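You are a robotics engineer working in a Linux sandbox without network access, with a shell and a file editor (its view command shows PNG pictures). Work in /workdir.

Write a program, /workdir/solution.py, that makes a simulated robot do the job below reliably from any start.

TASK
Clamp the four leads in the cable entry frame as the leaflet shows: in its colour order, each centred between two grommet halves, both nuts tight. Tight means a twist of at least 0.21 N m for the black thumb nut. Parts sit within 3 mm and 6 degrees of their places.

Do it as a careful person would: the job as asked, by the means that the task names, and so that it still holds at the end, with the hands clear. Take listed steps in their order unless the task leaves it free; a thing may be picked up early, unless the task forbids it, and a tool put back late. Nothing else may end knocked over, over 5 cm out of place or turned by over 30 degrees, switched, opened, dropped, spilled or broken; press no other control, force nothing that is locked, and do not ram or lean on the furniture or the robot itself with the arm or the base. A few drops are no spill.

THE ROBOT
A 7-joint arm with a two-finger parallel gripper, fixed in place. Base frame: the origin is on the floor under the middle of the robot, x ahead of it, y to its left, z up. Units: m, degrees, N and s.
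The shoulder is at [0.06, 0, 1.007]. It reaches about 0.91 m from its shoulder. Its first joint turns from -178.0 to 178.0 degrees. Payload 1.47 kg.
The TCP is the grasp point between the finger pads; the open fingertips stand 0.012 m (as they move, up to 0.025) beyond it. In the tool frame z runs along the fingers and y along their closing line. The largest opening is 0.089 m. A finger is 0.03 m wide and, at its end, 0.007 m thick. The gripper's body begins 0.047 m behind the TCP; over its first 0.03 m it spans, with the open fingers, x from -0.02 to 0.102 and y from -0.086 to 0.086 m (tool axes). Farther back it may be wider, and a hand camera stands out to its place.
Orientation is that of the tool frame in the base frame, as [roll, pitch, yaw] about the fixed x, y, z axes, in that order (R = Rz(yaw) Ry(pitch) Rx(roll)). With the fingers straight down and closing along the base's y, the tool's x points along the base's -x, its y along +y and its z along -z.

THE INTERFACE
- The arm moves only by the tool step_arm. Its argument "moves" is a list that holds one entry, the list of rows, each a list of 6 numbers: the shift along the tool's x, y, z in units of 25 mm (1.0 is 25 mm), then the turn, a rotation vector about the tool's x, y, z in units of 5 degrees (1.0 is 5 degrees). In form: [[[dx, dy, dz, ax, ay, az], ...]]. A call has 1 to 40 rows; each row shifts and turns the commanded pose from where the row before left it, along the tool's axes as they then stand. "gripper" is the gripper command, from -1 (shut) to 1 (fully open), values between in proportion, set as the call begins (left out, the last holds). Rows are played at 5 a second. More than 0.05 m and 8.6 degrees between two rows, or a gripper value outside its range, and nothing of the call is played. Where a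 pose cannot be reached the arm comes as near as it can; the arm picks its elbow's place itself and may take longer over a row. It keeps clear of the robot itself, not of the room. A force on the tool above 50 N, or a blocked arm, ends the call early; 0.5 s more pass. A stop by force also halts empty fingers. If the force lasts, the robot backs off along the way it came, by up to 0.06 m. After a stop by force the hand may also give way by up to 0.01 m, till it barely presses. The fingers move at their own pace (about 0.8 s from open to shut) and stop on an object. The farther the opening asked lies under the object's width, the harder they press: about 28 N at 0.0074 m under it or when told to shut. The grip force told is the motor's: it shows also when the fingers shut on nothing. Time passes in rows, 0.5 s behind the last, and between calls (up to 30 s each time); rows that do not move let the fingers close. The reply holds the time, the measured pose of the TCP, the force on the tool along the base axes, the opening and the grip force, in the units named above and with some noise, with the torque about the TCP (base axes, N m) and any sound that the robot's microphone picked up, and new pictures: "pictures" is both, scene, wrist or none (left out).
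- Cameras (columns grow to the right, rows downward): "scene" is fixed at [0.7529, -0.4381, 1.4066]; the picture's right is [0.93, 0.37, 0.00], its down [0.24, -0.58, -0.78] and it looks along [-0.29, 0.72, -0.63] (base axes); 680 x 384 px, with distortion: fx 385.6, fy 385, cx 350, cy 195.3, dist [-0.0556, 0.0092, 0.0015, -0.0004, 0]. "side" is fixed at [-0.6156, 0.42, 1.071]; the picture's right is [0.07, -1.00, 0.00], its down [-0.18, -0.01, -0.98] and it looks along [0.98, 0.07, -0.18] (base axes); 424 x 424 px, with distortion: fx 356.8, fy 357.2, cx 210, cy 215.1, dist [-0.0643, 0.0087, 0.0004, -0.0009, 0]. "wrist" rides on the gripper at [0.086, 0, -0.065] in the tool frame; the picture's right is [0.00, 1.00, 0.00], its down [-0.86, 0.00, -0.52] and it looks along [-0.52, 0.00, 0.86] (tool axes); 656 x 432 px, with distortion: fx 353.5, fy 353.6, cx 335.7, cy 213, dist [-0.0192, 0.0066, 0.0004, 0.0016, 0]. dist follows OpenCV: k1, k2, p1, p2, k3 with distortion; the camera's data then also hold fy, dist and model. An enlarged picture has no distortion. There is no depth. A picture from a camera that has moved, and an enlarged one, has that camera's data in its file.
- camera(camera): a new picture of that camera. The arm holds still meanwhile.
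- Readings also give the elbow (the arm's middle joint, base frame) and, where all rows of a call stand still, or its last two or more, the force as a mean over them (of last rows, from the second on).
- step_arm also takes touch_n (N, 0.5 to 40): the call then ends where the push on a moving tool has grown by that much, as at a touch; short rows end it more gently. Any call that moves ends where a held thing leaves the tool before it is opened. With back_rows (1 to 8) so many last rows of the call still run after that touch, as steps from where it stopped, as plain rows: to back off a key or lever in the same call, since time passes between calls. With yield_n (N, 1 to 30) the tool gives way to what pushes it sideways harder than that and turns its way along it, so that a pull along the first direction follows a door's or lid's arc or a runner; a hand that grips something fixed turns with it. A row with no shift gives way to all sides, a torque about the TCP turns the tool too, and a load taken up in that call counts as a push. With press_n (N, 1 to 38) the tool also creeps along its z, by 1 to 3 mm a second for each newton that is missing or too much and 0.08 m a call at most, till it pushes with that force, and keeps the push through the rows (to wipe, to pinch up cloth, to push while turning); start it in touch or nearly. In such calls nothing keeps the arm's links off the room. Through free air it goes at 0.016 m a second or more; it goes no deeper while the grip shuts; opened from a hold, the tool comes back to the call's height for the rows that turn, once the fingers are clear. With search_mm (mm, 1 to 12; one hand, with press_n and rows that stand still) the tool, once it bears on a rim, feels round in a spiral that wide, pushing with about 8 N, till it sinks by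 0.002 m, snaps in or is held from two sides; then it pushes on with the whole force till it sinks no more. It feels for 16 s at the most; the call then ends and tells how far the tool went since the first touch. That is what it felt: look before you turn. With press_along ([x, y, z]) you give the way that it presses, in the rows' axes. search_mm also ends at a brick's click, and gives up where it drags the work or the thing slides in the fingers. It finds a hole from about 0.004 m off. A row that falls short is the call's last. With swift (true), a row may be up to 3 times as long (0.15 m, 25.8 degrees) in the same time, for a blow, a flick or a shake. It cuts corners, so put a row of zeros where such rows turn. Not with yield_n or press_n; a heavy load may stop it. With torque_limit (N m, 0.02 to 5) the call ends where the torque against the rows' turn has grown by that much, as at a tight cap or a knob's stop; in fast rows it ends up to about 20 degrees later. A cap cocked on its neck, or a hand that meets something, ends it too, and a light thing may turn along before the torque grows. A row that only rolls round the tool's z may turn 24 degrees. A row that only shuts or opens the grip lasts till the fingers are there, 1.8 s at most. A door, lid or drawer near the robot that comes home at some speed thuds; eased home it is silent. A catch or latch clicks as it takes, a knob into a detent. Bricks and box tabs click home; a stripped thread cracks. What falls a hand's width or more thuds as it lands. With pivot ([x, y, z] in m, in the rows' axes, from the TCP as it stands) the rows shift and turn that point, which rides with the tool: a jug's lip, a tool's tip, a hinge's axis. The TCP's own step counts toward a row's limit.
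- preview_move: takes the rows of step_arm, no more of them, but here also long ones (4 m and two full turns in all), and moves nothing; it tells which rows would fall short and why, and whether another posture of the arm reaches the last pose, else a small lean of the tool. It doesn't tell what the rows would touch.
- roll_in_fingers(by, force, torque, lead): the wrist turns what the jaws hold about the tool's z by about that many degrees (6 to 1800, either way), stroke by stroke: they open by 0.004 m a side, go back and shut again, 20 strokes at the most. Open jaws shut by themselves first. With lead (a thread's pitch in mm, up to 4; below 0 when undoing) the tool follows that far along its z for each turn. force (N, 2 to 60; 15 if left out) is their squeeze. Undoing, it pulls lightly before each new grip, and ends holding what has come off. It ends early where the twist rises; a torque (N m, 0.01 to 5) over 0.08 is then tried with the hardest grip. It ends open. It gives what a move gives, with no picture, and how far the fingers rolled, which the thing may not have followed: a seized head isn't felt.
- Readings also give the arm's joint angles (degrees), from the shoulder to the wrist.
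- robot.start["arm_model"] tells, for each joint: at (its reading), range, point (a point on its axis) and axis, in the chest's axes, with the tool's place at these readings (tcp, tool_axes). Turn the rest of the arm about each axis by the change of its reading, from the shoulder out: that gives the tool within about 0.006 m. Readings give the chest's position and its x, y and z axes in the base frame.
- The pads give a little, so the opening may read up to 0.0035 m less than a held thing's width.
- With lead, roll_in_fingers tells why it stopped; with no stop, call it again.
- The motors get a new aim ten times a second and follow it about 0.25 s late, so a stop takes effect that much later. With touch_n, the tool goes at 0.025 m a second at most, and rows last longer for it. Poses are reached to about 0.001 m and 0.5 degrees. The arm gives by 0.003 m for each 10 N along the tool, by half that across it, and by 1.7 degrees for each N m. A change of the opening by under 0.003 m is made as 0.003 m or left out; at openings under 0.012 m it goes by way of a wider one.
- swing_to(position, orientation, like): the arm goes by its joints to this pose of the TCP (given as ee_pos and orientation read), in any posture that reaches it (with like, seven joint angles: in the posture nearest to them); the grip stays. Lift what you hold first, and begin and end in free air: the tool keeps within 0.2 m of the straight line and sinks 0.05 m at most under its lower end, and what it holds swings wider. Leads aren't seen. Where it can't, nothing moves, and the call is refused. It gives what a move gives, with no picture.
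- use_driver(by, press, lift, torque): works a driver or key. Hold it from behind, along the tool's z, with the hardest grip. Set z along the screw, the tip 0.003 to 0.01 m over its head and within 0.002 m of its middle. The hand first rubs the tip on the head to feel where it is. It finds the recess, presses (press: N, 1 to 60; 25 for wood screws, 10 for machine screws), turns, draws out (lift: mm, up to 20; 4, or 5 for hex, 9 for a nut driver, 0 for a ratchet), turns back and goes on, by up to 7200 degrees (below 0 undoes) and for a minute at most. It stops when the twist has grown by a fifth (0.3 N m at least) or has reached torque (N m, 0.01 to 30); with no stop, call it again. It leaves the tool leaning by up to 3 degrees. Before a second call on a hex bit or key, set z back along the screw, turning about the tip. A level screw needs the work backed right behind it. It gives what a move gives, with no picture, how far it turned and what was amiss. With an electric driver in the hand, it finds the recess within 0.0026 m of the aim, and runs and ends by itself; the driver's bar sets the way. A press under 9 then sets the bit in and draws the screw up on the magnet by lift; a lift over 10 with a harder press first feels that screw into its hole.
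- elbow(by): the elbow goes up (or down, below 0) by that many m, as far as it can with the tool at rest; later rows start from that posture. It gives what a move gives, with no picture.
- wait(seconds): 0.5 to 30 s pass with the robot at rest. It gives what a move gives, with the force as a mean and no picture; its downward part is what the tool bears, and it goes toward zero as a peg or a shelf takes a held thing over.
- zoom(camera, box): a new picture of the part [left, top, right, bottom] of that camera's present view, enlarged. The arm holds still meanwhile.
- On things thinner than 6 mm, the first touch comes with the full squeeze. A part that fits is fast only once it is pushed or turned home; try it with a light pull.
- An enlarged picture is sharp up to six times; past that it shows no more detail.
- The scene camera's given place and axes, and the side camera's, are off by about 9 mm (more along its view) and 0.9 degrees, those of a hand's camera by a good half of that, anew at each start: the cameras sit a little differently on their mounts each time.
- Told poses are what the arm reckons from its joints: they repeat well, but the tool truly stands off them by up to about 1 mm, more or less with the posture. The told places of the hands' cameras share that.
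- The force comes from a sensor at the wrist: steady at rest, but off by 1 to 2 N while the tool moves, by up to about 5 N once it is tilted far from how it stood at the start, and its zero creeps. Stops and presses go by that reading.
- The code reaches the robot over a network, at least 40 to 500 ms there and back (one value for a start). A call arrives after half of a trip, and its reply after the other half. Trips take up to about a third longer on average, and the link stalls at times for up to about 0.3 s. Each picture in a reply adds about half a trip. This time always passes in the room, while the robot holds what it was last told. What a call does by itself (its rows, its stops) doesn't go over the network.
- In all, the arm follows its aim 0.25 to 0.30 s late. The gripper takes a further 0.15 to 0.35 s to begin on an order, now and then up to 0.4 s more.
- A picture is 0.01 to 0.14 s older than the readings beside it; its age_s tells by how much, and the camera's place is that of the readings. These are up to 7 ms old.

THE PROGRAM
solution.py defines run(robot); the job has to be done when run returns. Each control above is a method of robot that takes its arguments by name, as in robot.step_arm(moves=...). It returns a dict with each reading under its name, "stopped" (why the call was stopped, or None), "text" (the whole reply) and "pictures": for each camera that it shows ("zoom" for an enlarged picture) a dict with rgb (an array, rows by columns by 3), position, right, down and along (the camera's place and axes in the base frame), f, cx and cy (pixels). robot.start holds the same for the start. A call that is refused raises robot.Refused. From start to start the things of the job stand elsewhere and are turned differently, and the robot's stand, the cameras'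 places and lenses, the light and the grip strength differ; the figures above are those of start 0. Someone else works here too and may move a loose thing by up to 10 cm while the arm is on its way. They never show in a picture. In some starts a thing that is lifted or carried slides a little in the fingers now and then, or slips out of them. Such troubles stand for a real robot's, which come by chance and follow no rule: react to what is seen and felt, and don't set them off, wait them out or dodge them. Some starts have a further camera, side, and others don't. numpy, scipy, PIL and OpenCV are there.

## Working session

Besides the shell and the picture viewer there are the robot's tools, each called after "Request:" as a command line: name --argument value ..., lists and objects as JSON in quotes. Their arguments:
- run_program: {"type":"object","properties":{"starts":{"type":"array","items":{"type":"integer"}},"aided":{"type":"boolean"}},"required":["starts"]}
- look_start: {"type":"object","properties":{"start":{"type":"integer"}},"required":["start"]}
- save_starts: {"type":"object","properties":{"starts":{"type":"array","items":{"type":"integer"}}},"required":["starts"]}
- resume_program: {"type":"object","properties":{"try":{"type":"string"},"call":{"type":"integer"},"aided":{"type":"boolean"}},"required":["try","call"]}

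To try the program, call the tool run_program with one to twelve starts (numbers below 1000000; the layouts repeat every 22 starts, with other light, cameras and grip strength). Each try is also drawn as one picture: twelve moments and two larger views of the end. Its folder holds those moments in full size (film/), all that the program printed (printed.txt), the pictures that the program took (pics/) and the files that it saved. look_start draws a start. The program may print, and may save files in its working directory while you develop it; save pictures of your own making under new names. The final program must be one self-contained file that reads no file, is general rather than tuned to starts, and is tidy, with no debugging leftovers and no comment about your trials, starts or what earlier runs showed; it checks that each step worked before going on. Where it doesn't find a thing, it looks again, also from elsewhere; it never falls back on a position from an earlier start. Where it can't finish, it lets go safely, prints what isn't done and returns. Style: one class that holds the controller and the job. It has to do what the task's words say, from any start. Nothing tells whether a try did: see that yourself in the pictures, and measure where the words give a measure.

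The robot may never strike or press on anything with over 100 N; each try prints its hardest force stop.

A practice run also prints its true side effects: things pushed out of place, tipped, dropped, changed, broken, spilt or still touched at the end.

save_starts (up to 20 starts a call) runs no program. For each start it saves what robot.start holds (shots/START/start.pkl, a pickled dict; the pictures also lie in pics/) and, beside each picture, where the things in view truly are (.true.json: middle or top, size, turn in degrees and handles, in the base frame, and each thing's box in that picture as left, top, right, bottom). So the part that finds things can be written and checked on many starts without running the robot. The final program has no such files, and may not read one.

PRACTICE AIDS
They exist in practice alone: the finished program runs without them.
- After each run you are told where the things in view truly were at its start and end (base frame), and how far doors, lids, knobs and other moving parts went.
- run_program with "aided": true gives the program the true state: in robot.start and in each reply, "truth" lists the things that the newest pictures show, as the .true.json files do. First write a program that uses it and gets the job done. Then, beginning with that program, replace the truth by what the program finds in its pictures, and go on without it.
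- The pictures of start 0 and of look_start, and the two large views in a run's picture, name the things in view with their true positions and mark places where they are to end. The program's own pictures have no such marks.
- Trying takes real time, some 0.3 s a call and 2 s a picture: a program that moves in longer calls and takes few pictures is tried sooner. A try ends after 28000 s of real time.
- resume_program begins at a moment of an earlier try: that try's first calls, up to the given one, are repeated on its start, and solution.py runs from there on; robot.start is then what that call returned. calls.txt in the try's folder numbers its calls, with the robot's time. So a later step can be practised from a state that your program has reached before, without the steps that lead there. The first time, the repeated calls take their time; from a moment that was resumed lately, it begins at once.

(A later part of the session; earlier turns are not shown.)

```bash
cd /workdir && cat src/job.py
```

```text
# ---------------------------------------------------------------- the job

CRUISE = 110 * MM       # how high over the bench the hand and its load travel
HOVER = 30 * MM         # how far before its grip the hand takes a last look
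CENTRED = 1.3 * MM      # how far a lead may be off along its groove, and half as much again under the bar
NUT_TORQUE, THREAD_PITCH = 0.3, 1.25
TIGHTENINGS = 3         # one nut, the other, and the first once more
MOST_ATTEMPTS = 40
RINGS = ((0.45, 0.66), (0.48, 0.62), (0.44, 0.57))      # how far from the shoulder the bench is looked over
WHOLE_PICTURE = (0, 0, 656, 432)
FINER = (2, 1.5, 1, 0.7, 0.5, 0.4, 0.3, 0.2, 0.2, 0.15)
SEARCH_ORDER = (("lead",), ("bar",), ("tray",), ("rack",), ("half", "nut", "washer"))


class Job:
    """Drives the arm and clamps the leads. A step that does not work raises RuntimeError and is tried anew."""

    def __init__(self, robot):
        self.robot, self.faults = robot, (RuntimeError, ValueError, robot.Refused)
        self.chain = read_chain(robot.start)
        self.kinds = catalogue()
        self.things, self.steps, self.held = [], [], None
        self.reviewed, self.doubted, self.tried, self.tightened, self.done = None, [], [], 0, False
        self.mount, self.lens, self.hue = CAMERA, None, None
        self.bench, self.facing, self.outline = self.chain.shoulder[2] - 0.25, 0.0, None
        self.read(robot.start)

    def the(self, name):
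        return next((t for t in self.things if t.name == name), None)

    def loose(self, name):
        return [t for t in self.things if t.name == name and not t.seat]

    def lying(self, but=None):
        """The things that are not in the hand."""
        return [t for t in self.things if t is not but and not (self.held and t is self.held.thing)]

    def spares(self, but=None):
        """The parts that lie about loose."""
        return [t for t in self.lying(but) if t.role in PARTS and not t.seat]

    def bodies(self, but=None):
        return [body(t) for t in self.lying(but)]

    def strays(self):
        """The loose parts that lie near the frame and may hide some of it."""
        return nearby([body(t) for t in self.spares()], *body(self.the("frame")), 0)

    def covered(self, thing, shift=0 * Z):
        """Whether another part lies over the thing, or would after this shift of it."""
        above = [body(t) for t in self.lying(but=thing) if t.role in PARTS and t.T[2, 3] > thing.T[2, 3] + 4 * MM]
        return under(Record(form=thing.form, T=pose(shift) @ thing.T), above, -1.5 * MM)

    def forget(self, thing):
        self.things = [t for t in self.things if t is not thing]

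    def load(self, T):
        """What the hand holds, with the tool at T."""
        if not self.held:
            return []
        form = self.held.thing.form
        if self.held.thing.role == "half":
            form = squeezed(form, self.held.hold.pose[:3, 1], min(1, (self.gap + 0.2 * MM) / self.held.hold.width))
        return [(form, T @ self.held.pose)]

    def middle(self):
        return self.chain.shoulder + spin(Z, self.facing) @ (0.5 * X)

    # ------------------------------------------------------------ moving

    def read(self, reply):
        self.tool = pose(reply["ee_pos"], Rotation.from_euler("xyz", reply["orientation"], degrees=True).as_matrix())
        self.gap, self.squeeze = reply["finger_gap"], reply["gripper_force"]
        self.joints = np.array(reply["joint angles"])
        if self.held and (self.squeeze < 2 or self.gap < self.held.hold.width - 6 * MM):
            thing, self.held = self.held.thing, None
            self.forget(thing)
            raise RuntimeError(f"the {thing.name} has slipped out of the fingers")
        if self.held and "left the tool" in (reply["stopped"] or ""):
            raise RuntimeError(reply["stopped"])
        return reply["stopped"]

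    def step(self, path, rests=0, **options):
        """Plays the poses and then some rows at rest; tells why the arm was stopped, if it was."""
        shifts = [offset(LEVEL, inverse(a) @ b) for a, b in zip([self.tool, *path], path)]
        rows = [np.r_[d[:3] / 0.025, np.degrees(d[3:]) / 5].tolist() for d in shifts] + [[0.0] * 6] * rests
        return self.read(self.robot.step_arm(moves=[rows], **options))

    def glide(self, T, pace, rests=0, **options):
        """Goes straight to T in rows of this length."""
        length, turn = apart(self.tool, T)
        count = int(np.clip(np.ceil(max(length / pace, turn / 3)), 1, 36))
        d = offset(self.tool, T)
        return self.step([nudged(self.tool, d * (i + 1) / count) for i in range(count)], rests, **options)

    @staticmethod
    def expect(stopped):
        if stopped:
            raise RuntimeError(stopped)

    def move(self, T, rests=0):
        """Goes straight to T, where nothing should be met."""
        self.expect(self.glide(T, 10 * MM, rests, touch_n=12))

    def settle(self, T):
        self.move(T, 3)
        for _ in range(3):
            miss = offset(self.tool, T)
            if np.linalg.norm(miss[:2]) < 0.2 * MM:
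                break
            self.move(nudged(self.tool, 0.7 * miss), 3)

    def grip(self, gap):
        return self.step([], 1, gripper=float(np.clip(2 * gap / OPEN - 1, -1, 1)))

    def free(self, joints, margin):
        """Whether the arm, the hand and its load keep clear of everything in this posture."""
        T = forward(self.chain, joints)[0]
        own = [(jaws(self.gap), T), (wrist_shape(), T), *self.load(T)]
        floor = lowest(own) - margin
        tall = [(form, U) for form, U in self.bodies() if carry(U, form.corners)[:, 2].max() > floor]
        return (floor > self.bench and arm_clearance(self.chain, joints, tall) > margin
                and all(clearance(*part, tall) > margin for part in own))

    def inward(self, T, by):
        return pose(by * unit((self.chain.shoulder - T[:3, 3]) * (1, 1, 0))) @ T

    def raised(self, T):
        """The pose over T in which the hand and its load are at cruising height, shifted into reach if it can be."""
        T = lifted(T, max(0, self.bench + CRUISE - lowest([(jaws(self.gap), T), (wrist_shape(), T), *self.load(T)])))
        shifted = (self.inward(T, pull * MM) for pull in (0, 10, 20, 35, 50, 80, -30, -60))
        return next((U for U in shifted if posture(self.chain, U) is not None), T)

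    def rise(self):
        if lowest([(jaws(self.gap), self.tool), *self.load(self.tool)]) < self.bench + CRUISE - 5 * MM:
            self.expect(self.glide(self.raised(self.tool), 15 * MM))
        for _ in range(3):
            if not self.free(self.joints, 5 * MM):
                self.move(lifted(self.inward(self.tool, 10 * MM), HOVER))

    def travel(self, T):
        """Takes the hand through the free air over the things to the pose over T."""
        self.rise()
        goal = self.raised(T)
        first, last = lifted(self.inward(self.tool, 0.12), 0.05), lifted(self.inward(goal, 0.12), 0.05)
        for route in ([goal], [last, goal], [first, goal], [first, last, goal]):
            postures = [posture(self.chain, stop) for stop in route]
            if all(q is not None for q in postures) and all(
                    self.free(q, 8 * MM) for a, b in zip([self.joints, *postures], postures)
                    for q in np.linspace(a, b, 3 + int(np.abs(b - a).max() / 8))[1:]):
                break
        else:
            raise RuntimeError("no free way to the place")
        for stop, joints in zip(route, postures):
            self.swing(stop, joints)

    def carry_to(self, T):
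        """Takes the hand to just over T: straight there if the way is free, else high over the things."""
        d = offset(self.tool, backed(T, HOVER))
        postures = [posture(self.chain, nudged(self.tool, share * d)) for share in np.linspace(0, 1, 25)]
        if (all(q is not None and self.free(q, 6 * MM) for q in postures)
                and np.abs(np.diff([self.joints, *postures], axis=0)).max() < 10):
            self.move(backed(T, HOVER))
        else:
            self.travel(T)

    def swing(self, T, joints, splits=2):
        """Goes by the joints to a posture, in shorter legs if need be, or else to any posture with the tool at T."""
        goal = dict(position=T[:3, 3].tolist(),
                    orientation=Rotation.from_matrix(T[:3, :3]).as_euler("xyz", degrees=True).tolist())
        try:
            reply = self.robot.swing_to(**goal, like=joints.tolist())
        except self.robot.Refused:
            halfway = (self.joints + joints) / 2
            if splits and np.abs(joints - halfway).max() > 15:
                self.swing(forward(self.chain, halfway)[0], halfway, splits - 1)
                return self.swing(T, joints, splits - 1)
            reply = self.robot.swing_to(**goal)
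        self.expect(self.read(reply))

    # ------------------------------------------------------------ looking

    def zoom(self, box):
        """An enlarged picture, taken once the arm stands still."""
        for _ in range(5):
            before = self.joints
            self.step([], 1)
            if np.abs(self.joints - before).max() < 1:
                break
        picture = self.robot.zoom(camera="wrist", box=[int(round(side)) for side in box])["pictures"]["zoom"]
        view = make_view(picture, self.tool[:3, 3], self.mount, self.gap)
        return view if self.hue is None else add_tints(view, self.hue)

    def pixels(self, T, points):
        """Where the points lie in the whole picture with the tool at T."""
        return project(Record(pose=T @ self.mount, **self.lens), points)

    def overlooks_frame(self, T):
        """Whether the camera has enough of the frame in view while the hand comes down to T."""
        frame = self.the("frame")
        pixels = self.pixels(lifted(T, 0.09), carry(frame.T, frame.form.points))
        return angle(T[:3, 2], -Z) < 45 and np.all((pixels > 0) & (pixels < WHOLE_PICTURE[2:]), axis=1).mean() > 0.2

    def picture(self, points, margin):
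        """An enlarged picture of the points and a margin round them."""
        size = np.array(WHOLE_PICTURE[2:])
        points = np.vstack([points + margin * s * a for a in (X, Y) for s in SIDES])
        pixels = np.clip(self.pixels(self.tool, points), 0, size)
        half = size / 2 * np.clip((np.ptp(pixels, axis=0) / size).max(), 0.2, 1)
        middle = np.clip((pixels.min(0) + pixels.max(0)) / 2, half, size - half)
        return self.zoom(np.r_[middle - half, middle + half])

    def frame_picture(self, *bodies):
        """An enlarged picture of the bodies with the frame under them, down to its foot."""
        points = np.vstack([carry(T, form.corners) for form, T in bodies])
        return self.picture(np.vstack([points, np.c_[points[:, :2], np.full(len(points), self.bench)]]), 28 * MM)

    def camera_at(self, eye, tilt):
        """The tool's pose with the camera at this place, turned away from the robot, and the fingers tilted outward."""
        axes = fingers_down(heading(eye - self.chain.shoulder)) @ spin(Y, tilt)
        return pose(eye - axes @ CAMERA[:3, 3], axes)

    def look_at(self, points, margin, sideways, inward):
        """A picture of the points from about the direction that leans this many degrees from straight above."""
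        point = points.mean(0)
        radial = spin(Z, heading(point - self.chain.shoulder))
        least = max(0.26, 1.3 * (np.linalg.norm(points - point, axis=1).max() + margin))
        for more, farther in itertools.product(sorted(range(48, -61, -12), key=abs), (0, 0.07, 0.15)):
            direction = radial @ spin(X, sideways) @ spin(Y, -inward - more) @ Z
            eye = point + (least + farther) * direction
            slant = np.degrees(np.arctan2(direction @ unit((self.chain.shoulder - eye) * (1, 1, 0)), direction[2]))
            T = self.camera_at(eye, 24 + slant)
            joints = posture(self.chain, T)
            if (joints is not None and lowest([(jaws(self.gap), T), *self.load(T)]) > self.bench + CRUISE
                    and self.free(joints, 15 * MM)):
                self.travel(T)
                return self.picture(points, margin)
        raise RuntimeError("no view of the place")

    def look_twice(self, points, margin, attempt=0):
        """Two pictures of the points from either side of their length, from other directions at each attempt."""
        spans = (points - points.mean(0)) @ spin(Z, heading(points.mean(0) - self.chain.shoulder))[:, :2]
        choices = sorted(((0, 22), (19, 15), (-19, 15)), key=lambda way: np.std(spans @ way) * (1.4 if way[0] else 1))
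        inward, sideways = choices[attempt % 3]
        views = [self.look_at(points, margin, s * sideways, s * inward) for s in SIDES]
        for view in views:
            view.covers += self.load(view.tool)
        return views

    def overhead(self, radius, turn):
        """A pose high over the bench with the camera looking straight down, or a little inward near the robot."""
        eye = self.chain.shoulder + spin(Z, self.facing + turn) @ (radius, 0, 0.165)
        return self.camera_at(eye, min(31, 31 + 190 * (radius - 0.52)))

    def sweep(self, radius, turns):
        """Pictures from high over the bench, along an arc round the shoulder."""
        views = []
        for turn in turns:
            with contextlib.suppress(self.robot.Refused):
                self.travel(self.overhead(radius, turn))
                views.append(self.zoom(WHOLE_PICTURE))
                views[-1].covers += self.load(views[-1].tool)
        if not views:
            raise RuntimeError("no way over the bench")
        return views

    def face_bench(self):
        """Finds the camera's true place on the hand, and the bench, at which the room's camera is roughly aimed."""
        scene = self.robot.start["pictures"]["scene"]
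        eye, along = np.array(scene["position"]), np.array(scene["along"])
        self.facing = self.facing or heading(eye + along * (self.bench - eye[2]) / along[2] - self.chain.shoulder)
        views, fingers = [], []
        for turn in (20, 0, -20):
            views += self.sweep(0.58, [turn])
            fingers += [self.zoom((15, 225, 330, 432)), self.zoom((341, 225, 656, 432))]
        self.mount, quality = calibrate(fingers)
        self.lens, self.hue = dict(f=views[0].f, centre=views[0].centre), bench_hue([view.rgb for view in views])
        self.see_bench([add_tints(view, self.hue) for view in views])
        if quality < 0.5:
            raise RuntimeError("the fingers do not show clearly")

    def see_bench(self, views):
        """Notes the bench's outline and the direction to its middle."""
        self.outline = bench_outline(views, self.bench, self.middle())
        moments = cv2.moments(self.outline - np.float32(self.chain.shoulder[:2]))
        self.facing = heading((moments["m10"], moments["m01"]))

    def prepare(self, attempt):
        """Finds the bench, all the things and the leaflet's order."""
        self.things = []
< truncated lines 293-646 >
...   def draw_out(self, thing):
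        """Draws a thing that cannot be lifted from where it lies into the open, if it can be between the jaws."""
        others, shifts = self.bodies(but=thing), self.drags(thing)
        for way, shift in itertools.product(itertools.islice(self.pick_ways(thing, holds(thing)), 8), shifts[:6]):
            if self.room(pose(shift) @ thing.T @ way.hold.pose, way.hold.width, way.opening, others):
                return self.slide(thing, way, shift + 1.5 * MM * Z)
        self.drag(thing, shifts)

    def drag(self, thing, shifts):
        """Moves a thing by one of the shifts with a fingertip on top of it."""
        others = self.bodies(but=thing)
        ways = ((gap, T, shift) for group in (shifts[:3], shifts[3:15]) if group
                for gap, T in fingerings(thing) if self.room(T, gap, gap, others) for shift in group
                if all(self.room(pose(share * shift) @ T, gap, gap, others) for share in (1, 0.6, 0.3)))
        gap, T, shift = next(ways, (0, None, None))
        if T is None:
            raise RuntimeError(f"no way to take the {thing.name}")
        pressing = dict(press_n=6, press_along=(-T[2, :3]).tolist())
        self.tried.append(T)
        self.grip(gap)
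        self.travel(backed(T, HOVER))
        self.settle(backed(T, HOVER))
        self.glide(backed(T, 2 * MM), 4 * MM, touch_n=6)
        self.step([], 6, **pressing)
        self.glide(pose(shift) @ self.tool, 3 * MM, **pressing)
        thing.T = pose(shift) @ thing.T
        self.move(backed(self.tool, HOVER))

    def lay_ready(self, thing, seat):
        """Turns or moves a thing that cannot be fitted from where it lies, or moves a neighbour out of its way."""
        near = [t for t in self.spares(but=thing) if clearance(*body(thing), [body(t)]) < 15 * MM]
        if not (any(self.lay_aside(thing, axes) for axes in turnings(thing, seat)) or self.clear_away(near)):
            self.draw_out(thing)

    def insert(self, seat):
        """Takes the held thing to its seat and lets go there."""
        thing, frame = self.held.thing, self.the("frame")
        end = self.ending(thing, inverse(self.held.pose), self.held.hold.width, alike(thing.role, frame.T @ seat.pose),
                          seat.lift + 3 * MM, fitting=True)
        if not end:
            raise RuntimeError(f"the {thing.name} cannot be fitted as it is held")
        target = inverse(frame.T) @ end.target

        def over(height, aside=(0, 0)):
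            T = frame.T @ pose(np.r_[aside, 0] * MM) @ target
            return lifted(lined_up(thing.role, self.tool @ self.held.pose, T) @ inverse(self.held.pose), height)

        def look():
            view = self.frame_picture(*self.load(self.tool), (thing.form, frame.T @ target))
            self.see_load(view)
            view.covers += self.load(view.tool)
            self.see_frame([view])

        peek = (0, 35 * (thing.role == "bar") * np.sign(carry(inverse(frame.T), self.chain.shoulder)[1]))
        self.travel(frame.T @ pose(np.r_[peek, 20] * MM + seat.entry * Z) @ target @ inverse(self.held.pose))
        look()
        for asides in ([(0, 0)] * 2, [(0, 0), (0, 0), (0.5, 0), (-0.5, 0)], [(0, 0), (0, 0.6), (0, -0.6)],
                       [(1, 0), (-1, 0), (0, 1.1), (0, -1.1)]):
            self.move(over(seat.entry + 6 * MM, peek))
            look()
            if any(peek):
                self.move(over(seat.entry + 6 * MM))
            for aside in asides:
                self.settle(over(min(self.height_over(seat), seat.entry) + 1.5 * MM, aside))
                depth = self.height_over(seat) - seat.lift + seat.press
                self.glide(lifted(self.tool, -depth), 2 * MM, touch_n=seat.touch)
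                if self.height_over(seat) < seat.lift + 2.5 * MM:
                    self.release()
                    thing.T = lifted(lined_up(thing.role, thing.T, frame.T @ target), seat.lift * (thing.role == "nut"))
                    return
            self.move(over(seat.entry + 6 * MM))
        raise RuntimeError(f"the {thing.name} does not go in")

    def height_over(self, seat):
        """How high the held thing is over its seat."""
        return (self.tool @ self.held.pose)[2, 3] - (self.the("frame").T @ seat.pose)[2, 3]

    def over_nut(self, nut):
        """The pose in which to roll a nut: upright, or with the least lean that brings it within reach."""
        place = carry(self.the("frame").T, (*nut.seat.pose[:2, 3], nut.on_frame[2, 3]))
        for lean in np.arange(0, 8, 0.5):
            axes = fingers_down(heading(place - self.chain.shoulder)) @ spin(Y, lean)
            T = pose(place - (fingertip(0.03) - 3.5 * MM) * axes[:, 2], axes)
            if posture(self.chain, lifted(T, HOVER)) is not None:
                return T
        raise RuntimeError("the nut is out of reach")

    def tighten(self, nut):
        """Rolls a nut down its stud till it is tight."""
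        frame, seat = self.the("frame"), nut.seat
        self.grip(0.042)
        self.travel(lifted(self.over_nut(nut), HOVER))
        self.move(lifted(self.over_nut(nut), HOVER))
        self.see_frame([self.frame_picture(body(nut))])
        self.settle(lifted(self.over_nut(nut), 12 * MM))
        self.move(self.over_nut(nut), 2)
        for _ in range(8):
            stopped = self.read(self.robot.roll_in_fingers(by=1800, force=20, torque=NUT_TORQUE, lead=THREAD_PITCH))
            if stopped:
                break
        self.move(lifted(self.tool, HOVER))
        self.seat(nut, None)
        nut.T = frame.T @ seat.pose
        self.inspect(nut, 0)
        self.accept(nut)
        if "torque asked for" not in (stopped or "") or nut.on_frame[2, 3] > seat.pose[2, 3] + 2 * MM:
            raise RuntimeError("the nut is not tight")

    # ------------------------------------------------------------ the steps

    def seat(self, thing, seat):
        """Notes that a thing sits at this seat, which then tells its pose, or at none."""
        frame = self.the("frame").T
        thing.seat = seat
        if seat:
            thing.on_frame, seat.doubts = seated(thing, seat, frame), 0
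        self.set_frame(frame)

    def choose(self, seat):
        """The loose part for a seat: first one that lies on the frame, then one that is the right way up."""
        frame = self.the("frame")
        return min(self.find(seat.name), key=lambda t: (clearance(*body(t), [body(frame)]) > 15 * MM,
                                                        -round(t.T[2, 2] * seat.pose[2, 2]), apart(t.T, frame.T)[0]))

    def fill_seat(self, seat, attempt):
        """Takes one step towards having a part at this seat, which counts once it has been seen there."""
        frame = self.the("frame")
        thing = self.choose(seat)
        self.inspect(thing, attempt)
        if self.accept(thing):
            return
        if self.topmost(seat):
            return self.uncover(seat)
        place = frame.T @ seat.pose
        in_the_way = [t for t in self.spares(but=thing) if under(t, [(thing.form, place)], 6 * MM)]
        if attempt < 6 and self.clear_away(in_the_way):
            return
        way = self.plan(thing, [hold for hold in holds(thing) if hold.fits], alike(thing.role, place), seat.lift, True)
        flat = thing.role == "washer" and thing.T[2, 3] < self.bench + 10 * MM
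        if flat and (not way or way.hold.pinch and attempt < 8) and self.perch(thing):
            return
        if not way:
            return self.lay_ready(thing, seat)
        self.pick(thing, way)
        self.insert(seat)
        self.confirm(thing)

    def topmost(self, seat):
        """The fitted part that has to come off first to get at this seat, if any."""
        top = max((t for t in self.fitted(*PARTS) if rests_on(t.seat, seat)), key=lambda t: t.T[2, 3], default=None)
        return top and (self.topmost(top.seat) or top)

    def uncover(self, seat):
        """Takes a part off that is in the way of an empty seat, once several looks have shown it to be empty."""
        seat.doubts += 1
        if seat.doubts < 3 or self.tightened:
            raise RuntimeError(f"the {seat.name} is not seen at its seat")
        top = self.topmost(seat)
        own = top.seat
        self.seat(top, None)
        self.inspect(top, 0)
        self.lay_ready(top, own)

    def centre(self, lead):
        """Slides a fitted lead along its groove to the middle."""
        shift = self.the("frame").T[:3, 1] * -lead.on_frame[1, 3]
        way = next(self.pick_ways(lead, [hold for hold in holds(lead) if hold.fits]), None)
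        if not way:
            raise RuntimeError(f"no way to centre the {lead.name}")
        self.slide(lead, way, shift)
        self.confirm(lead)

    def confirm(self, thing):
        """Looks whether the thing that has just been let go is at its seat."""
        view = self.frame_picture(body(thing))
        self.see_frame([view])
        if self.refit([view], thing):
            if thing.role == "lead":
                self.gauge(view, thing)
            self.accept(thing)

    def gauge(self, view, lead):
        """Measures how far along its groove a lead lies, which one view tells only when the height is given."""
        frame, covers = self.the("frame").T, covering(self.lying(but=lead), lead.name)
        for seat in self.unfilled():
            if seat.name == lead.name and sits(lead, seat, frame, 1.6):
                lead.T = fit([view], lead.form, frame @ seated(lead, seat, frame), (0.3, 2, 0.03, 0.03, 0.03, 0.5),
                             FINER[2:], covers, axes=frame[:3, :3])

    def accept(self, thing):
        """Notes that a thing is fitted, if it lies at an empty seat of its kind."""
        for seat in self.unfilled():
            if seat.name == thing.name and sits(thing, seat, self.the("frame").T):
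                self.seat(thing, seat)
        return thing.seat is not None

    def unfilled(self):
        return [seat for seat in self.steps if not any(t.seat is seat for t in self.things)]

    def misplaced(self, parts, attempt):
        """Looks over the frame and gives, one by one, those of these fitted parts that are not seen at their seats."""
        frame = self.the("frame")
        views = self.look_twice(carry(frame.T, frame.form.corners), 70 * MM, attempt)
        self.find_frame(views)
        for thing in parts:
            if self.refit(views, thing) and sits(thing, thing.seat, frame.T, 1.2):
                self.seat(thing, thing.seat)
            else:
                yield thing

    def fitted(self, *roles):
        return [t for t in self.things if t.seat and t.role in roles]

    def review(self, attempt):
        """Finds the frame, the leads and the bare washers again, and takes back what has been disturbed.

        After several attempts the halves are looked at too. What lies under the bar is left there."""
        bare = [t for t in self.fitted("washer", "half") if not self.covered(t) and (t.role == "washer" or attempt > 2)]
        self.doubted = list(self.misplaced(self.fitted("lead") + bare, attempt))
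        if self.doubted:
            self.doubted = list(self.misplaced(self.doubted, attempt + 1))
        for thing in self.doubted:
            self.seat(thing, thing.seat if self.fitted("bar") and thing.role != "washer" else None)
        self.reviewed = self.progress()

    def recover(self, attempt):
        """Gets the hand empty and clear after a step went wrong, and looks at how things lie now."""
        place = self.tool[:3, 3]
        self.get_clear()
        if not self.held:
            self.grip(OPEN)
            if self.lost():
                self.look_around(place, attempt)
            if self.lost() or attempt % 4 == 3:
                self.survey(attempt)
        self.review(attempt)
        if self.held:
            self.put_away()

    def lost(self):
        """Whether there is a part whose place is not known."""
        return any(missing(self.things, sort) for sort in self.kinds.values() if sort.role in PARTS)

    def get_clear(self):
        """Frees the hand, unless it still holds something, and raises it."""
        with contextlib.suppress(RuntimeError):
            self.step([], 3)
        if not self.held:
            self.grip(max(self.gap + 6 * MM, 20 * MM))
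        if lowest([(jaws(self.gap), self.tool), *self.load(self.tool)]) < self.bench + CRUISE - HOVER:
            self.glide(backed(self.tool, HOVER), 5 * MM, touch_n=25)
        self.rise()

    def advance(self, attempt):
        """Takes the next step of the job."""
        seats_left = self.unfilled()
        review_due = seats_left[0].name in ("bar", "nut") if seats_left else self.tightened in (0, TIGHTENINGS)
        limit = CENTRED * (1 + len(self.fitted("bar")) / 2 + max(0, attempt - 3) / 10)
        crept = [t for t in self.fitted("lead") if off_centre(t) > limit]
        if not self.steps:
            self.prepare(attempt)
        elif crept:
            self.centre(crept[0])
        elif review_due and self.reviewed != self.progress():
            self.review(attempt)
        elif seats_left:
            self.fill_seat(seats_left[0], attempt)
        elif self.tightened < TIGHTENINGS:
            self.tighten(self.fitted("nut")[self.tightened % 2])
            self.tightened += 1
        else:
            self.done = True

    def progress(self):
        return bool(self.steps) + len(self.steps) - len(self.unfilled()) + self.tightened

    def work(self):
        """Goes through the steps till the job is done or a step has failed too often."""
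        best, attempt, trouble = 0, 0, None
        while not self.done and attempt < MOST_ATTEMPTS:
            try:
                if self.steps and (trouble or attempt % 5 == 4):
                    self.recover(attempt)
                trouble = None
                self.advance(attempt)
            except self.faults as error:
                trouble = error
            attempt += 1
            if self.progress() > best:
                best, attempt, self.tried = self.progress(), 0, []
        self.finish(trouble)

    def finish(self, trouble):
        """Leaves the hand empty and clear, and prints what is not done."""
        for _ in range(6):
            with contextlib.suppress(*self.faults):
                self.get_clear()
                if self.held:
                    self.put_away()
                    self.rise()
                break
        undone = [f"the {seat.name} at {seat.pose[0, 3] / MM:.0f} mm is not fitted" for seat in self.unfilled()]
        undone += [f"the {t.name} is not seen in its place" for t in self.doubted if t.seat and t.role == "lead"]
        undone += [f"the {t.name} is off centre" for t in self.fitted("lead") if off_centre(t) > 3 * MM]
        undone += ["the nuts are not tight"] * (self.tightened < TIGHTENINGS)
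        undone += [f"gave up: {trouble or 'too many tries'}"] * (not self.done)
        print("Not done: " + "; ".join(undone) if undone else "Done.")
```

```bash
cd /workdir && sed -n 288,650p src/job.py
```

```text
        self.facing = heading((moments["m10"], moments["m01"]))

    def prepare(self, attempt):
        """Finds the bench, all the things and the leaflet's order."""
        self.things = []
        self.grip(OPEN)
        self.face_bench()
        near, far = RINGS[attempt % 3]
        views = self.sweep(near, (-50, -17, 17, 50)) + self.sweep(far, (55, 33, 11, -11, -33, -55))
        self.bench = bench_level(views, self.middle(), self.bench + np.arange(-0.12, 0.12, 0.005)) - 4 * MM
        self.see_bench(views)
        self.take_in(views, self.outline, (("leaflet",), ("frame",)))
        frame = self.the("frame")
        if not frame or not self.the("leaflet"):
            raise RuntimeError("the frame or the leaflet is not to be seen")
        close = self.look_twice(carry(frame.T, frame.form.corners), 15 * MM)
        frame.T = fit(close, *body(frame), (5, 5, 5, 0.05, 0.05, 3), (3, 2, *FINER))
        self.bench = frame.T[2, 3]
        steps = self.read_leaflet()
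        self.take_in(views, self.outline, SEARCH_ORDER)
        self.steps = steps

    def take_in(self, views, area, groups, anyhow=False):
        """Adds the missing things that the views show, one group of roles after the other; gives all sightings."""
        hints = [(seat.name, lifted(self.the("frame").T @ seat.pose, share * seat.entry))
                 for seat in self.unfilled()[:1] for share in (0, 0.5, 1)]
        found = []
        for roles in groups:
            found += [thing for sort in self.kinds.values() if sort.role in roles and missing(self.things, sort)
                      for thing in candidates(views, sort, self.lying(), self.bench, area, anyhow, hints)]
            self.things += surest(found, self.things)
        return found

    def hunt(self, views, area, attempt):
        """Looks in the views for the missing things, however they lie, and then closely where a part shows faintly."""
        spots = []
        for thing in sorted(self.take_in(views, area, SEARCH_ORDER, anyhow=True), key=lambda t: -t.grade):
            if (thing.role in PARTS and missing(self.things, thing.kind) and thing.grade > 0.6 and len(spots) < 3
                    and not any(same_place(thing, other) for other in spots)):
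                spots.append(thing)
                close = self.look_twice(carry(thing.T, thing.form.corners), 45 * MM, attempt)
                self.take_in(close, circle(40 * MM, thing.T[:3, 3])[:, :2], [(thing.role,)], anyhow=True)

    def read_leaflet(self):
        """Learns from the leaflet which leads there are and gives its steps; thick leads lie in blue halves."""
        leaflet = self.the("leaflet")
        panel = carry(leaflet.T @ turned(X, LEAFLET_LEAN), np.c_[patch((67, 200), (9, 96), 200), np.zeros(4)] * MM)
        for sideways, inward in ((0, 35), (20, 30), (-20, 30), (0, 20)):
            view = self.look_at(panel, 15 * MM, sideways, inward)
            lanes = read_lanes(view, fit([view], *body(leaflet), (4, 4, 1, 0.2, 0.05, 1), (3, 2, 1.5, 1, 0.7, 0.5)))
            if lanes:
                self.kinds.update({colour + " lead": lead_kind(colour, 7.5 if thick else 5) for colour, thick in lanes})
                return seats([(colour + " lead", "blue half" if thick else "black half") for colour, thick in lanes])
        raise RuntimeError("the leaflet cannot be read")

    def survey(self, attempt):
        """Looks over the whole bench, from other places at each attempt, and finds all the loose things anew."""
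        turns = np.linspace(-58, 58, 6 + attempt % 2)
        near, far = RINGS[(attempt + 1) % 3]
        views = self.sweep(near, turns[::2]) + self.sweep(far, turns[::-1])
        self.find_frame(views)
        self.things = [t for t in self.things
                       if t.seat or t.role in ("frame", "leaflet") or self.held and t is self.held.thing]
        self.take_in(views, self.outline, SEARCH_ORDER)
        self.hunt(views, self.outline, attempt)

    def find(self, name):
        """The loose things of this name, looked for if need be."""
        for attempt in range(3):
            if not self.loose(name):
                self.survey(attempt)
        if not self.loose(name):
            raise RuntimeError(f"no {name} is to be seen")
        return self.loose(name)

    def look_around(self, place, attempt):
        """Looks for what has gone missing near a place."""
        middle = np.r_[place[:2], self.bench + 20 * MM]
        self.hunt(self.look_twice(middle[None], 0.2, attempt), circle(0.19, middle)[:, :2], attempt)

    def refit(self, views, thing, doubt=0):
        """Corrects a thing's pose by the views and tells whether they show it.

        A fit with a grade below `doubt` is set against all the other ways that the thing may lie."""
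        covers = covering(self.lying(but=thing), thing.name)
        frame = self.the("frame").T
        poses = [frame @ seated(thing, seat, frame) for seat in self.unfilled()
                 if seat.name == thing.name and sits(thing, seat, frame, 3)]
        poses += [thing.T, pose(thing.T[:3, 3], levelled(thing.T[:3, :3]))]
        seen = best_fit(views, thing.kind, poses, covers)
        if seen.grade < doubt:
            seen = tumbled_fit(views, seen, covers, self.bench)
        if sure(seen):
            thing.T = seen.T
        return sure(seen)

    def inspect(self, thing, attempt):
        """Looks closely at a thing and its neighbours, and at the frame if that is among them."""
        views = self.look_twice(carry(thing.T, thing.form.corners), 35 * MM, attempt)
        for other in self.lying(but=thing):
            if not other.seat and clearance(*body(thing), [body(other)], 30 * MM) < 30 * MM:
                if other.role == "frame":
                    self.see_frame(views)
                elif other.role != "leaflet":
                    self.refit(views, other)
        if not self.refit(views, thing, 1.4 if abs(thing.T[2, 2]) > 0.95 else 1.7):
            self.forget(thing)
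            self.look_around(thing.T[:3, 3], attempt + 1)
            raise RuntimeError(f"the {thing.name} is not where it was")

    def see_frame(self, views):
        """Corrects the frame's pose by close views: first with all that sits on it, then finely by its own edges."""
        frame, covers = self.the("frame"), self.strays()
        whole, level = assembled(frame.form), pose((*frame.T[:2, 3], self.bench), spin(Z, heading(frame.T[:3, 0])))
        fits = []
        for shift in (None, 0, 8, -8, 16, -16):
            T = level if shift is None else fit(views, whole, level @ pose(shift * MM * X),
                                                (6, 6, 0.02, 0.01, 0.01, 3), (6, 5, 4, 3, 2), covers)
            T = fit(views, whole, T, (3, 3, 0.3, 0.05, 0.05, 2), FINER[:6], covers)
            fits.append((support(views, whole, T, covers)[1] - 0.02 * abs(T[2, 3] - self.bench) / MM, T))
            quality, T = max(fits, key=lambda result: result[0])
            if shift is not None and quality > 0.4:
                break
        if quality < 0.33:
            raise RuntimeError("the frame is not where it was")
        self.set_frame(fit(views, frame.form, T, (0.3, 0.3, 0.3, 0.05, 0.05, 0.2), FINER[3:], covers))

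    def find_frame(self, views):
        """Finds the frame in wide views, wherever it has got to."""
        frame = self.the("frame")
        found = candidates(views, frame.kind, [], self.bench, circle(0.15, frame.T[:3, 3])[:, :2])
        seen = max([best_fit(views, frame.kind, [frame.T], self.strays()), *found], key=lambda t: t.grade)
        if not sure(seen):
            raise RuntimeError("the frame is not to be seen")
        self.set_frame(lined_up("frame", frame.T, seen.T))

    def set_frame(self, T):
        """Notes the frame's pose, and with it that of all the parts on it."""
        frame = self.the("frame")
        frame.T, frame.form.riders = T, [(t.form, t.on_frame) for t in self.things if t.seat]
        for thing in self.things:
            if thing.seat:
                thing.T = T @ thing.on_frame

    def see_load(self, view):
        """Corrects how the held thing sits in the hand, where it may have slid."""
        (form, T), = self.load(view.tool)
        axes, fits = view.tool[:3, :3], []
        for x, z in ((0, 0), (0, 4), (4, 0), (-4, 0), (0, 8)):
            U = fit([view], form, pose(axes @ (x, 0, z) * MM) @ T, (3, 0.5, 3, 1, 5, 1), (2, *FINER), axes=axes)
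            fits.append((np.mean(support([view], form, U, blur=0.2)) - 0.003 * np.hypot(x, z), U))
        quality, T = max(fits, key=lambda result: result[0])
        if quality < 0.36:
            raise RuntimeError(f"the {self.held.thing.name} has shifted in the hand")
        self.held.pose = inverse(view.tool) @ T

    # ------------------------------------------------------------ planning

    def room(self, T, width, opening, bodies):
        """How much room the jaws have at T while they move between two gaps.

        None where the hand cannot be or get to, or has been twice without bringing the job on."""
        if (lowest([(jaws(width), T)]) < self.bench + MM or lowest([(wrist_shape(), T)]) < self.bench + 8 * MM
                or any(clearance(jaws(gap), T, bodies, MM) < MM for gap in {opening, width, (width + opening) / 2})):
            return None
        joints = posture(self.chain, T)
        if (joints is None or abs(joints[6]) > 160 or clearance(wrist_shape(), T, bodies) < 8 * MM
                or arm_clearance(self.chain, joints, bodies) < 10 * MM
                or any(clearance(jaws(opening), backed(T, by * MM), bodies, MM) < MM for by in (14, 28))
                or sum(much_the_same(T, U) for U in self.tried) > 1):
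            return None
        if bent_back(joints) and any(posture(self.chain, lifted(T, by * MM)) is None for by in (45, 90, 135)):
            return None
        spare = clearance(jaws(opening), lifted(T, 4 * MM), bodies, 5 * MM)
        return Record(cost=0.03 * abs(joints[6]) + 3 * (5 - spare / MM) + max(0, 50 - joints[3]))

    def pick_ways(self, thing, choices):
        """Those of the holds by which the thing can be gripped where it lies, roughly the best first."""
        others = self.bodies(but=thing)
        for hold in sorted(choices, key=lambda hold: hold.cost):
            T = lifted(thing.T @ hold.pose, 2.5 * MM * hold.pinch)
            for extra, cost in ((12 * MM, 0), (7 * MM, 10)):
                room = self.room(T, hold.width, hold.width + extra, others)
                if room:
                    yield Record(hold=hold, opening=hold.width + extra, cost=hold.cost + room.cost + cost)
                    break

    def ending(self, thing, grip, width, targets, lift, fitting=False):
        """The best of the target poses at which a thing can be let go with the tool at `grip` on it, or None."""
        others = self.bodies(but=thing)
        ends = [(target, lifted(target @ grip, lift)) for target in targets]
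        for target, T in sorted(ends, key=lambda end: -end[1][:3, 0] @ (end[1][:3, 3] - self.chain.shoulder)):
            room = (not fitting or self.overlooks_frame(T)) and self.room(T, width, width + 6 * MM, others)
            if room:
                return Record(target=target, cost=room.cost)
        return None

    def plan(self, thing, choices, targets, lift, fitting=False):
        """The best of the holds to take the thing to one of the target poses with, or None."""
        best = None
        for way in () if self.covered(thing) else self.pick_ways(thing, choices):
            hold = way.hold
            if best and hold.cost > best.cost - 12:
                break
            end = self.ending(thing, hold.pose, hold.width, targets, max(lift, 2.5 * MM * hold.pinch), fitting)
            if end and (not best or way.cost + end.cost < best.cost):
                best = Record(hold=hold, opening=way.opening, cost=way.cost + end.cost, target=end.target)
        return best

    def free_places(self, thing, attitudes):
        """For a few free spots of the bench, the poses in which the thing can lie there, turned from these axes."""
        others = self.bodies(but=thing) + [(apron_shape(), self.the("frame").T)]
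        spots = np.array([self.chain.shoulder + spin(Z, self.facing + turn) @ (radius * X)
                          for radius in (0.38, 0.44, 0.5, 0.56, 0.62) for turn in range(-48, 49, 6)])
        spots[:, 2] = self.bench + 5 * MM
        space = np.min([distance(carry(inverse(T), spots), form.solids) for form, T in others]
                       + [[cv2.pointPolygonTest(self.outline, spot[:2], True) - 30 * MM for spot in spots]], axis=0)
        worth = np.minimum(space, 0.11) - 0.05 * np.linalg.norm(spots - thing.T[:3, 3], axis=1)
        for spot in spots[np.argsort(-worth)[:4]]:
            poses = [pose(spot, spin(Z, yaw) @ R) for R in attitudes for yaw in range(0, 360, 30)]
            poses = [lifted(T, self.bench - lowest([(thing.form, T)])) for T in poses]
            yield [T for T in poses if clearance(thing.form, T, others, 25 * MM) > 20 * MM]

    def drags(self, thing):
        """The shifts that take a thing along the ground to a more open place, the best first."""
        others, start = self.bodies(but=thing), lifted(thing.T, 1.5 * MM)

        def openness(shift):
            place = thing.T[:3, 3] + shift
            column = place + np.outer(np.arange(12, 100, 15) * MM, Z)
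            space = np.min([distance(carry(inverse(T), column), form.solids) for form, T in others], axis=0)
            edge = cv2.pointPolygonTest(self.outline, place[:2], True)
            too_far = max(0, np.linalg.norm((place - self.chain.shoulder)[:2]) - 0.62)
            return (np.minimum(space, 50 * MM).mean() + min(edge, 50 * MM) - 0.3 * too_far
                    - 50 * MM * self.covered(thing, shift))

        touch = np.clip(clearance(thing.form, start, others), -2.5 * MM, 0) - 0.5 * MM
        shifts = [spin(Z, yaw) @ X * length * MM for yaw in range(0, 360, 20) for length in (20, 40)]
        least = openness(0 * Z) + 2 * MM
        return sorted((s for s in shifts if openness(s) > least and all(
            clearance(thing.form, pose(share * s) @ start, others) > touch for share in (0.25, 0.5, 0.75, 1))),
            key=openness, reverse=True)

    # ------------------------------------------------------------ handling

    def pick(self, thing, way):
        self.take_hold(thing, way)
        self.move(backed(self.tool, HOVER))

    def take_hold(self, thing, way):
        hold = way.hold
        self.tried.append(thing.T @ hold.pose)
        self.grip(way.opening)
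        self.travel(backed(thing.T @ hold.pose, HOVER))
        self.move(backed(thing.T @ hold.pose, HOVER))
        view = self.picture(carry(thing.T, thing.form.corners), 12 * MM)
        covers = nearby(covering(self.lying(but=thing), thing.name), *body(thing))
        spread = (3, 3, 0.02, 0.02, 0.02, 2) if thing.role in ("lead", "bar") else (3, 3, 0.5, 1, 1, 3)
        T = fit([view], *body(thing), spread, FINER, covers)
        if grade([view], thing.kind, T, covers) < 0.9:
            raise RuntimeError(f"the {thing.name} is not where it was")
        thing.T = lined_up(thing.role, thing.T, T)
        grasp = thing.T @ hold.pose
        self.move(backed(grasp, 14 * MM), 2)
        if hold.pinch:
            self.pinch(grasp, thing.T[:3, 3], way.opening)
        else:
            self.glide(grasp, 3 * MM, 2, touch_n=5)
            if apart(self.tool, grasp)[0] > 3.5 * MM:
                raise RuntimeError(f"the fingers met something beside the {thing.name}")
            self.grip(0)
        if not -4.5 * MM < self.gap - hold.width < 2.5 * MM:
            raise RuntimeError(f"the {thing.name} is not well in the hand")
        short = carry(inverse(grasp), self.tool[:3, 3]) * (1, 0, 1)
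        self.held = Record(thing=thing, hold=hold, pose=inverse(hold.pose @ pose(short)))

    def pinch(self, grasp, middle, opening):
        """Takes a washer that lies flat with the very ends of the pads.

        Held by the high spots of its rim it would spring out, so the hand turns till the jaws shut far enough."""
        for _ in range(10):
            self.glide(backed(grasp, 2.5 * MM), 5 * MM, touch_n=12)
            self.step([], 6, press_n=5)
            if apart(self.tool, grasp)[0] > 3.5 * MM:
                break
            if not self.grip(20.3 * MM) and self.gap < 20.3 * MM:
                self.grip(17.3 * MM)
                if self.gap < 18.6 * MM or self.squeeze < 5:
                    break
                if self.gap < 19.7 * MM:
                    return
            turn = 22.5 - np.degrees(np.arccos(np.clip(self.gap / (21 * MM), 0.95, 0.995)))
            self.glide(lifted(pose(middle) @ turned(Z, turn) @ pose(-middle) @ self.tool, 2.5 * MM), 5 * MM, touch_n=12)
            self.grip(opening)
        raise RuntimeError("the washer cannot be pinched")

    def release(self):
        """Lets go and backs off."""
        self.held.thing.T = self.tool @ self.held.pose
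        width, self.held = self.held.hold.width, None
        self.grip(width + 6 * MM)
        self.move(backed(self.tool, HOVER))

    def put_down(self, target):
        """Lays the held thing down at the target pose."""
        thing, T = self.held.thing, target @ inverse(self.held.pose)
        self.tried.append(T)
        self.carry_to(T)
        self.glide(lifted(T, 12 * MM), 10 * MM, 2, touch_n=8)
        self.glide(lifted(T, max(0, self.bench + MM - lowest([(jaws(self.gap), T)]))), 2 * MM, touch_n=4)
        self.release()
        thing.T = pose(thing.T[:3, 3], levelled(thing.T[:3, :3]))
        thing.T = lifted(thing.T, lowest([(thing.form, target)]) - lowest([body(thing)]))

    def put_away(self):
        """Lays the held thing on a free spot of the bench, if it can be the way up that it was found."""
        thing, grip = self.held.thing, inverse(self.held.pose)
        found, now = thing.T[:3, :3], (self.tool @ self.held.pose)[:3, :3]
        for R in [levelled(found), found] + [levelled(now), now] * (thing.role not in ("lead", "bar")):
            for targets in self.free_places(thing, [R]):
                end = self.ending(thing, grip, self.held.hold.width, targets, 8 * MM)
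                if end:
                    return self.put_down(end.target)
        raise RuntimeError(f"no room to put the {thing.name} down")

    def shift(self, thing, choices, targets):
        """Takes a thing by one of the holds to one of the target poses; tells whether there was a way to."""
        way = self.plan(thing, choices, targets, 3 * MM)
        if way:
            self.pick(thing, way)
            self.put_down(way.target)
        return bool(way)

    def lay_aside(self, thing, attitudes):
        """Moves a thing to a free spot and leaves it there with one of these axes; tells whether there was a way to."""
        turning = angle(attitudes[0][2], thing.T[2, :3]) > 30
        choices = list(holds(thing, (1, 0, -1) if turning else (1,)))
        return any(self.pick_ways(thing, choices)) and any(self.shift(thing, choices, targets)
                                                           for targets in self.free_places(thing, attitudes))

    def clear_away(self, things):
        """Moves one of the things to a free spot; tells whether there was a way to."""
        return any(self.lay_aside(thing, [levelled(thing.T[:3, :3])]) for thing in things)

    def perch(self, washer):
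        """Moves a washer that can only be pinched onto a narrow ledge, for a deeper grip; tells whether it could."""
        parts, choices = [body(t) for t in self.spares(but=washer)], list(holds(washer))
        places = [self.the(name).T @ pose(np.add(ledge, 1.25 * Z) * MM) for name, ledge in LEDGES if self.the(name)]
        return any(clearance(washer.form, T, parts) > 15 * MM and self.shift(washer, choices, alike("washer", T))
                   for T in places)

    def slide(self, thing, way, shift):
        """Grips a thing and shifts it without lifting it."""
        self.take_hold(thing, way)
        self.seat(thing, None)
        self.settle(pose(shift) @ self.tool)
        self.release()

    def draw_out(self, thing):
        """Draws a thing that cannot be lifted from where it lies into the open, if it can be between the jaws."""
        others, shifts = self.bodies(but=thing), self.drags(thing)
        for way, shift in itertools.product(itertools.islice(self.pick_ways(thing, holds(thing)), 8), shifts[:6]):
            if self.room(pose(shift) @ thing.T @ way.hold.pose, way.hold.width, way.opening, others):
```

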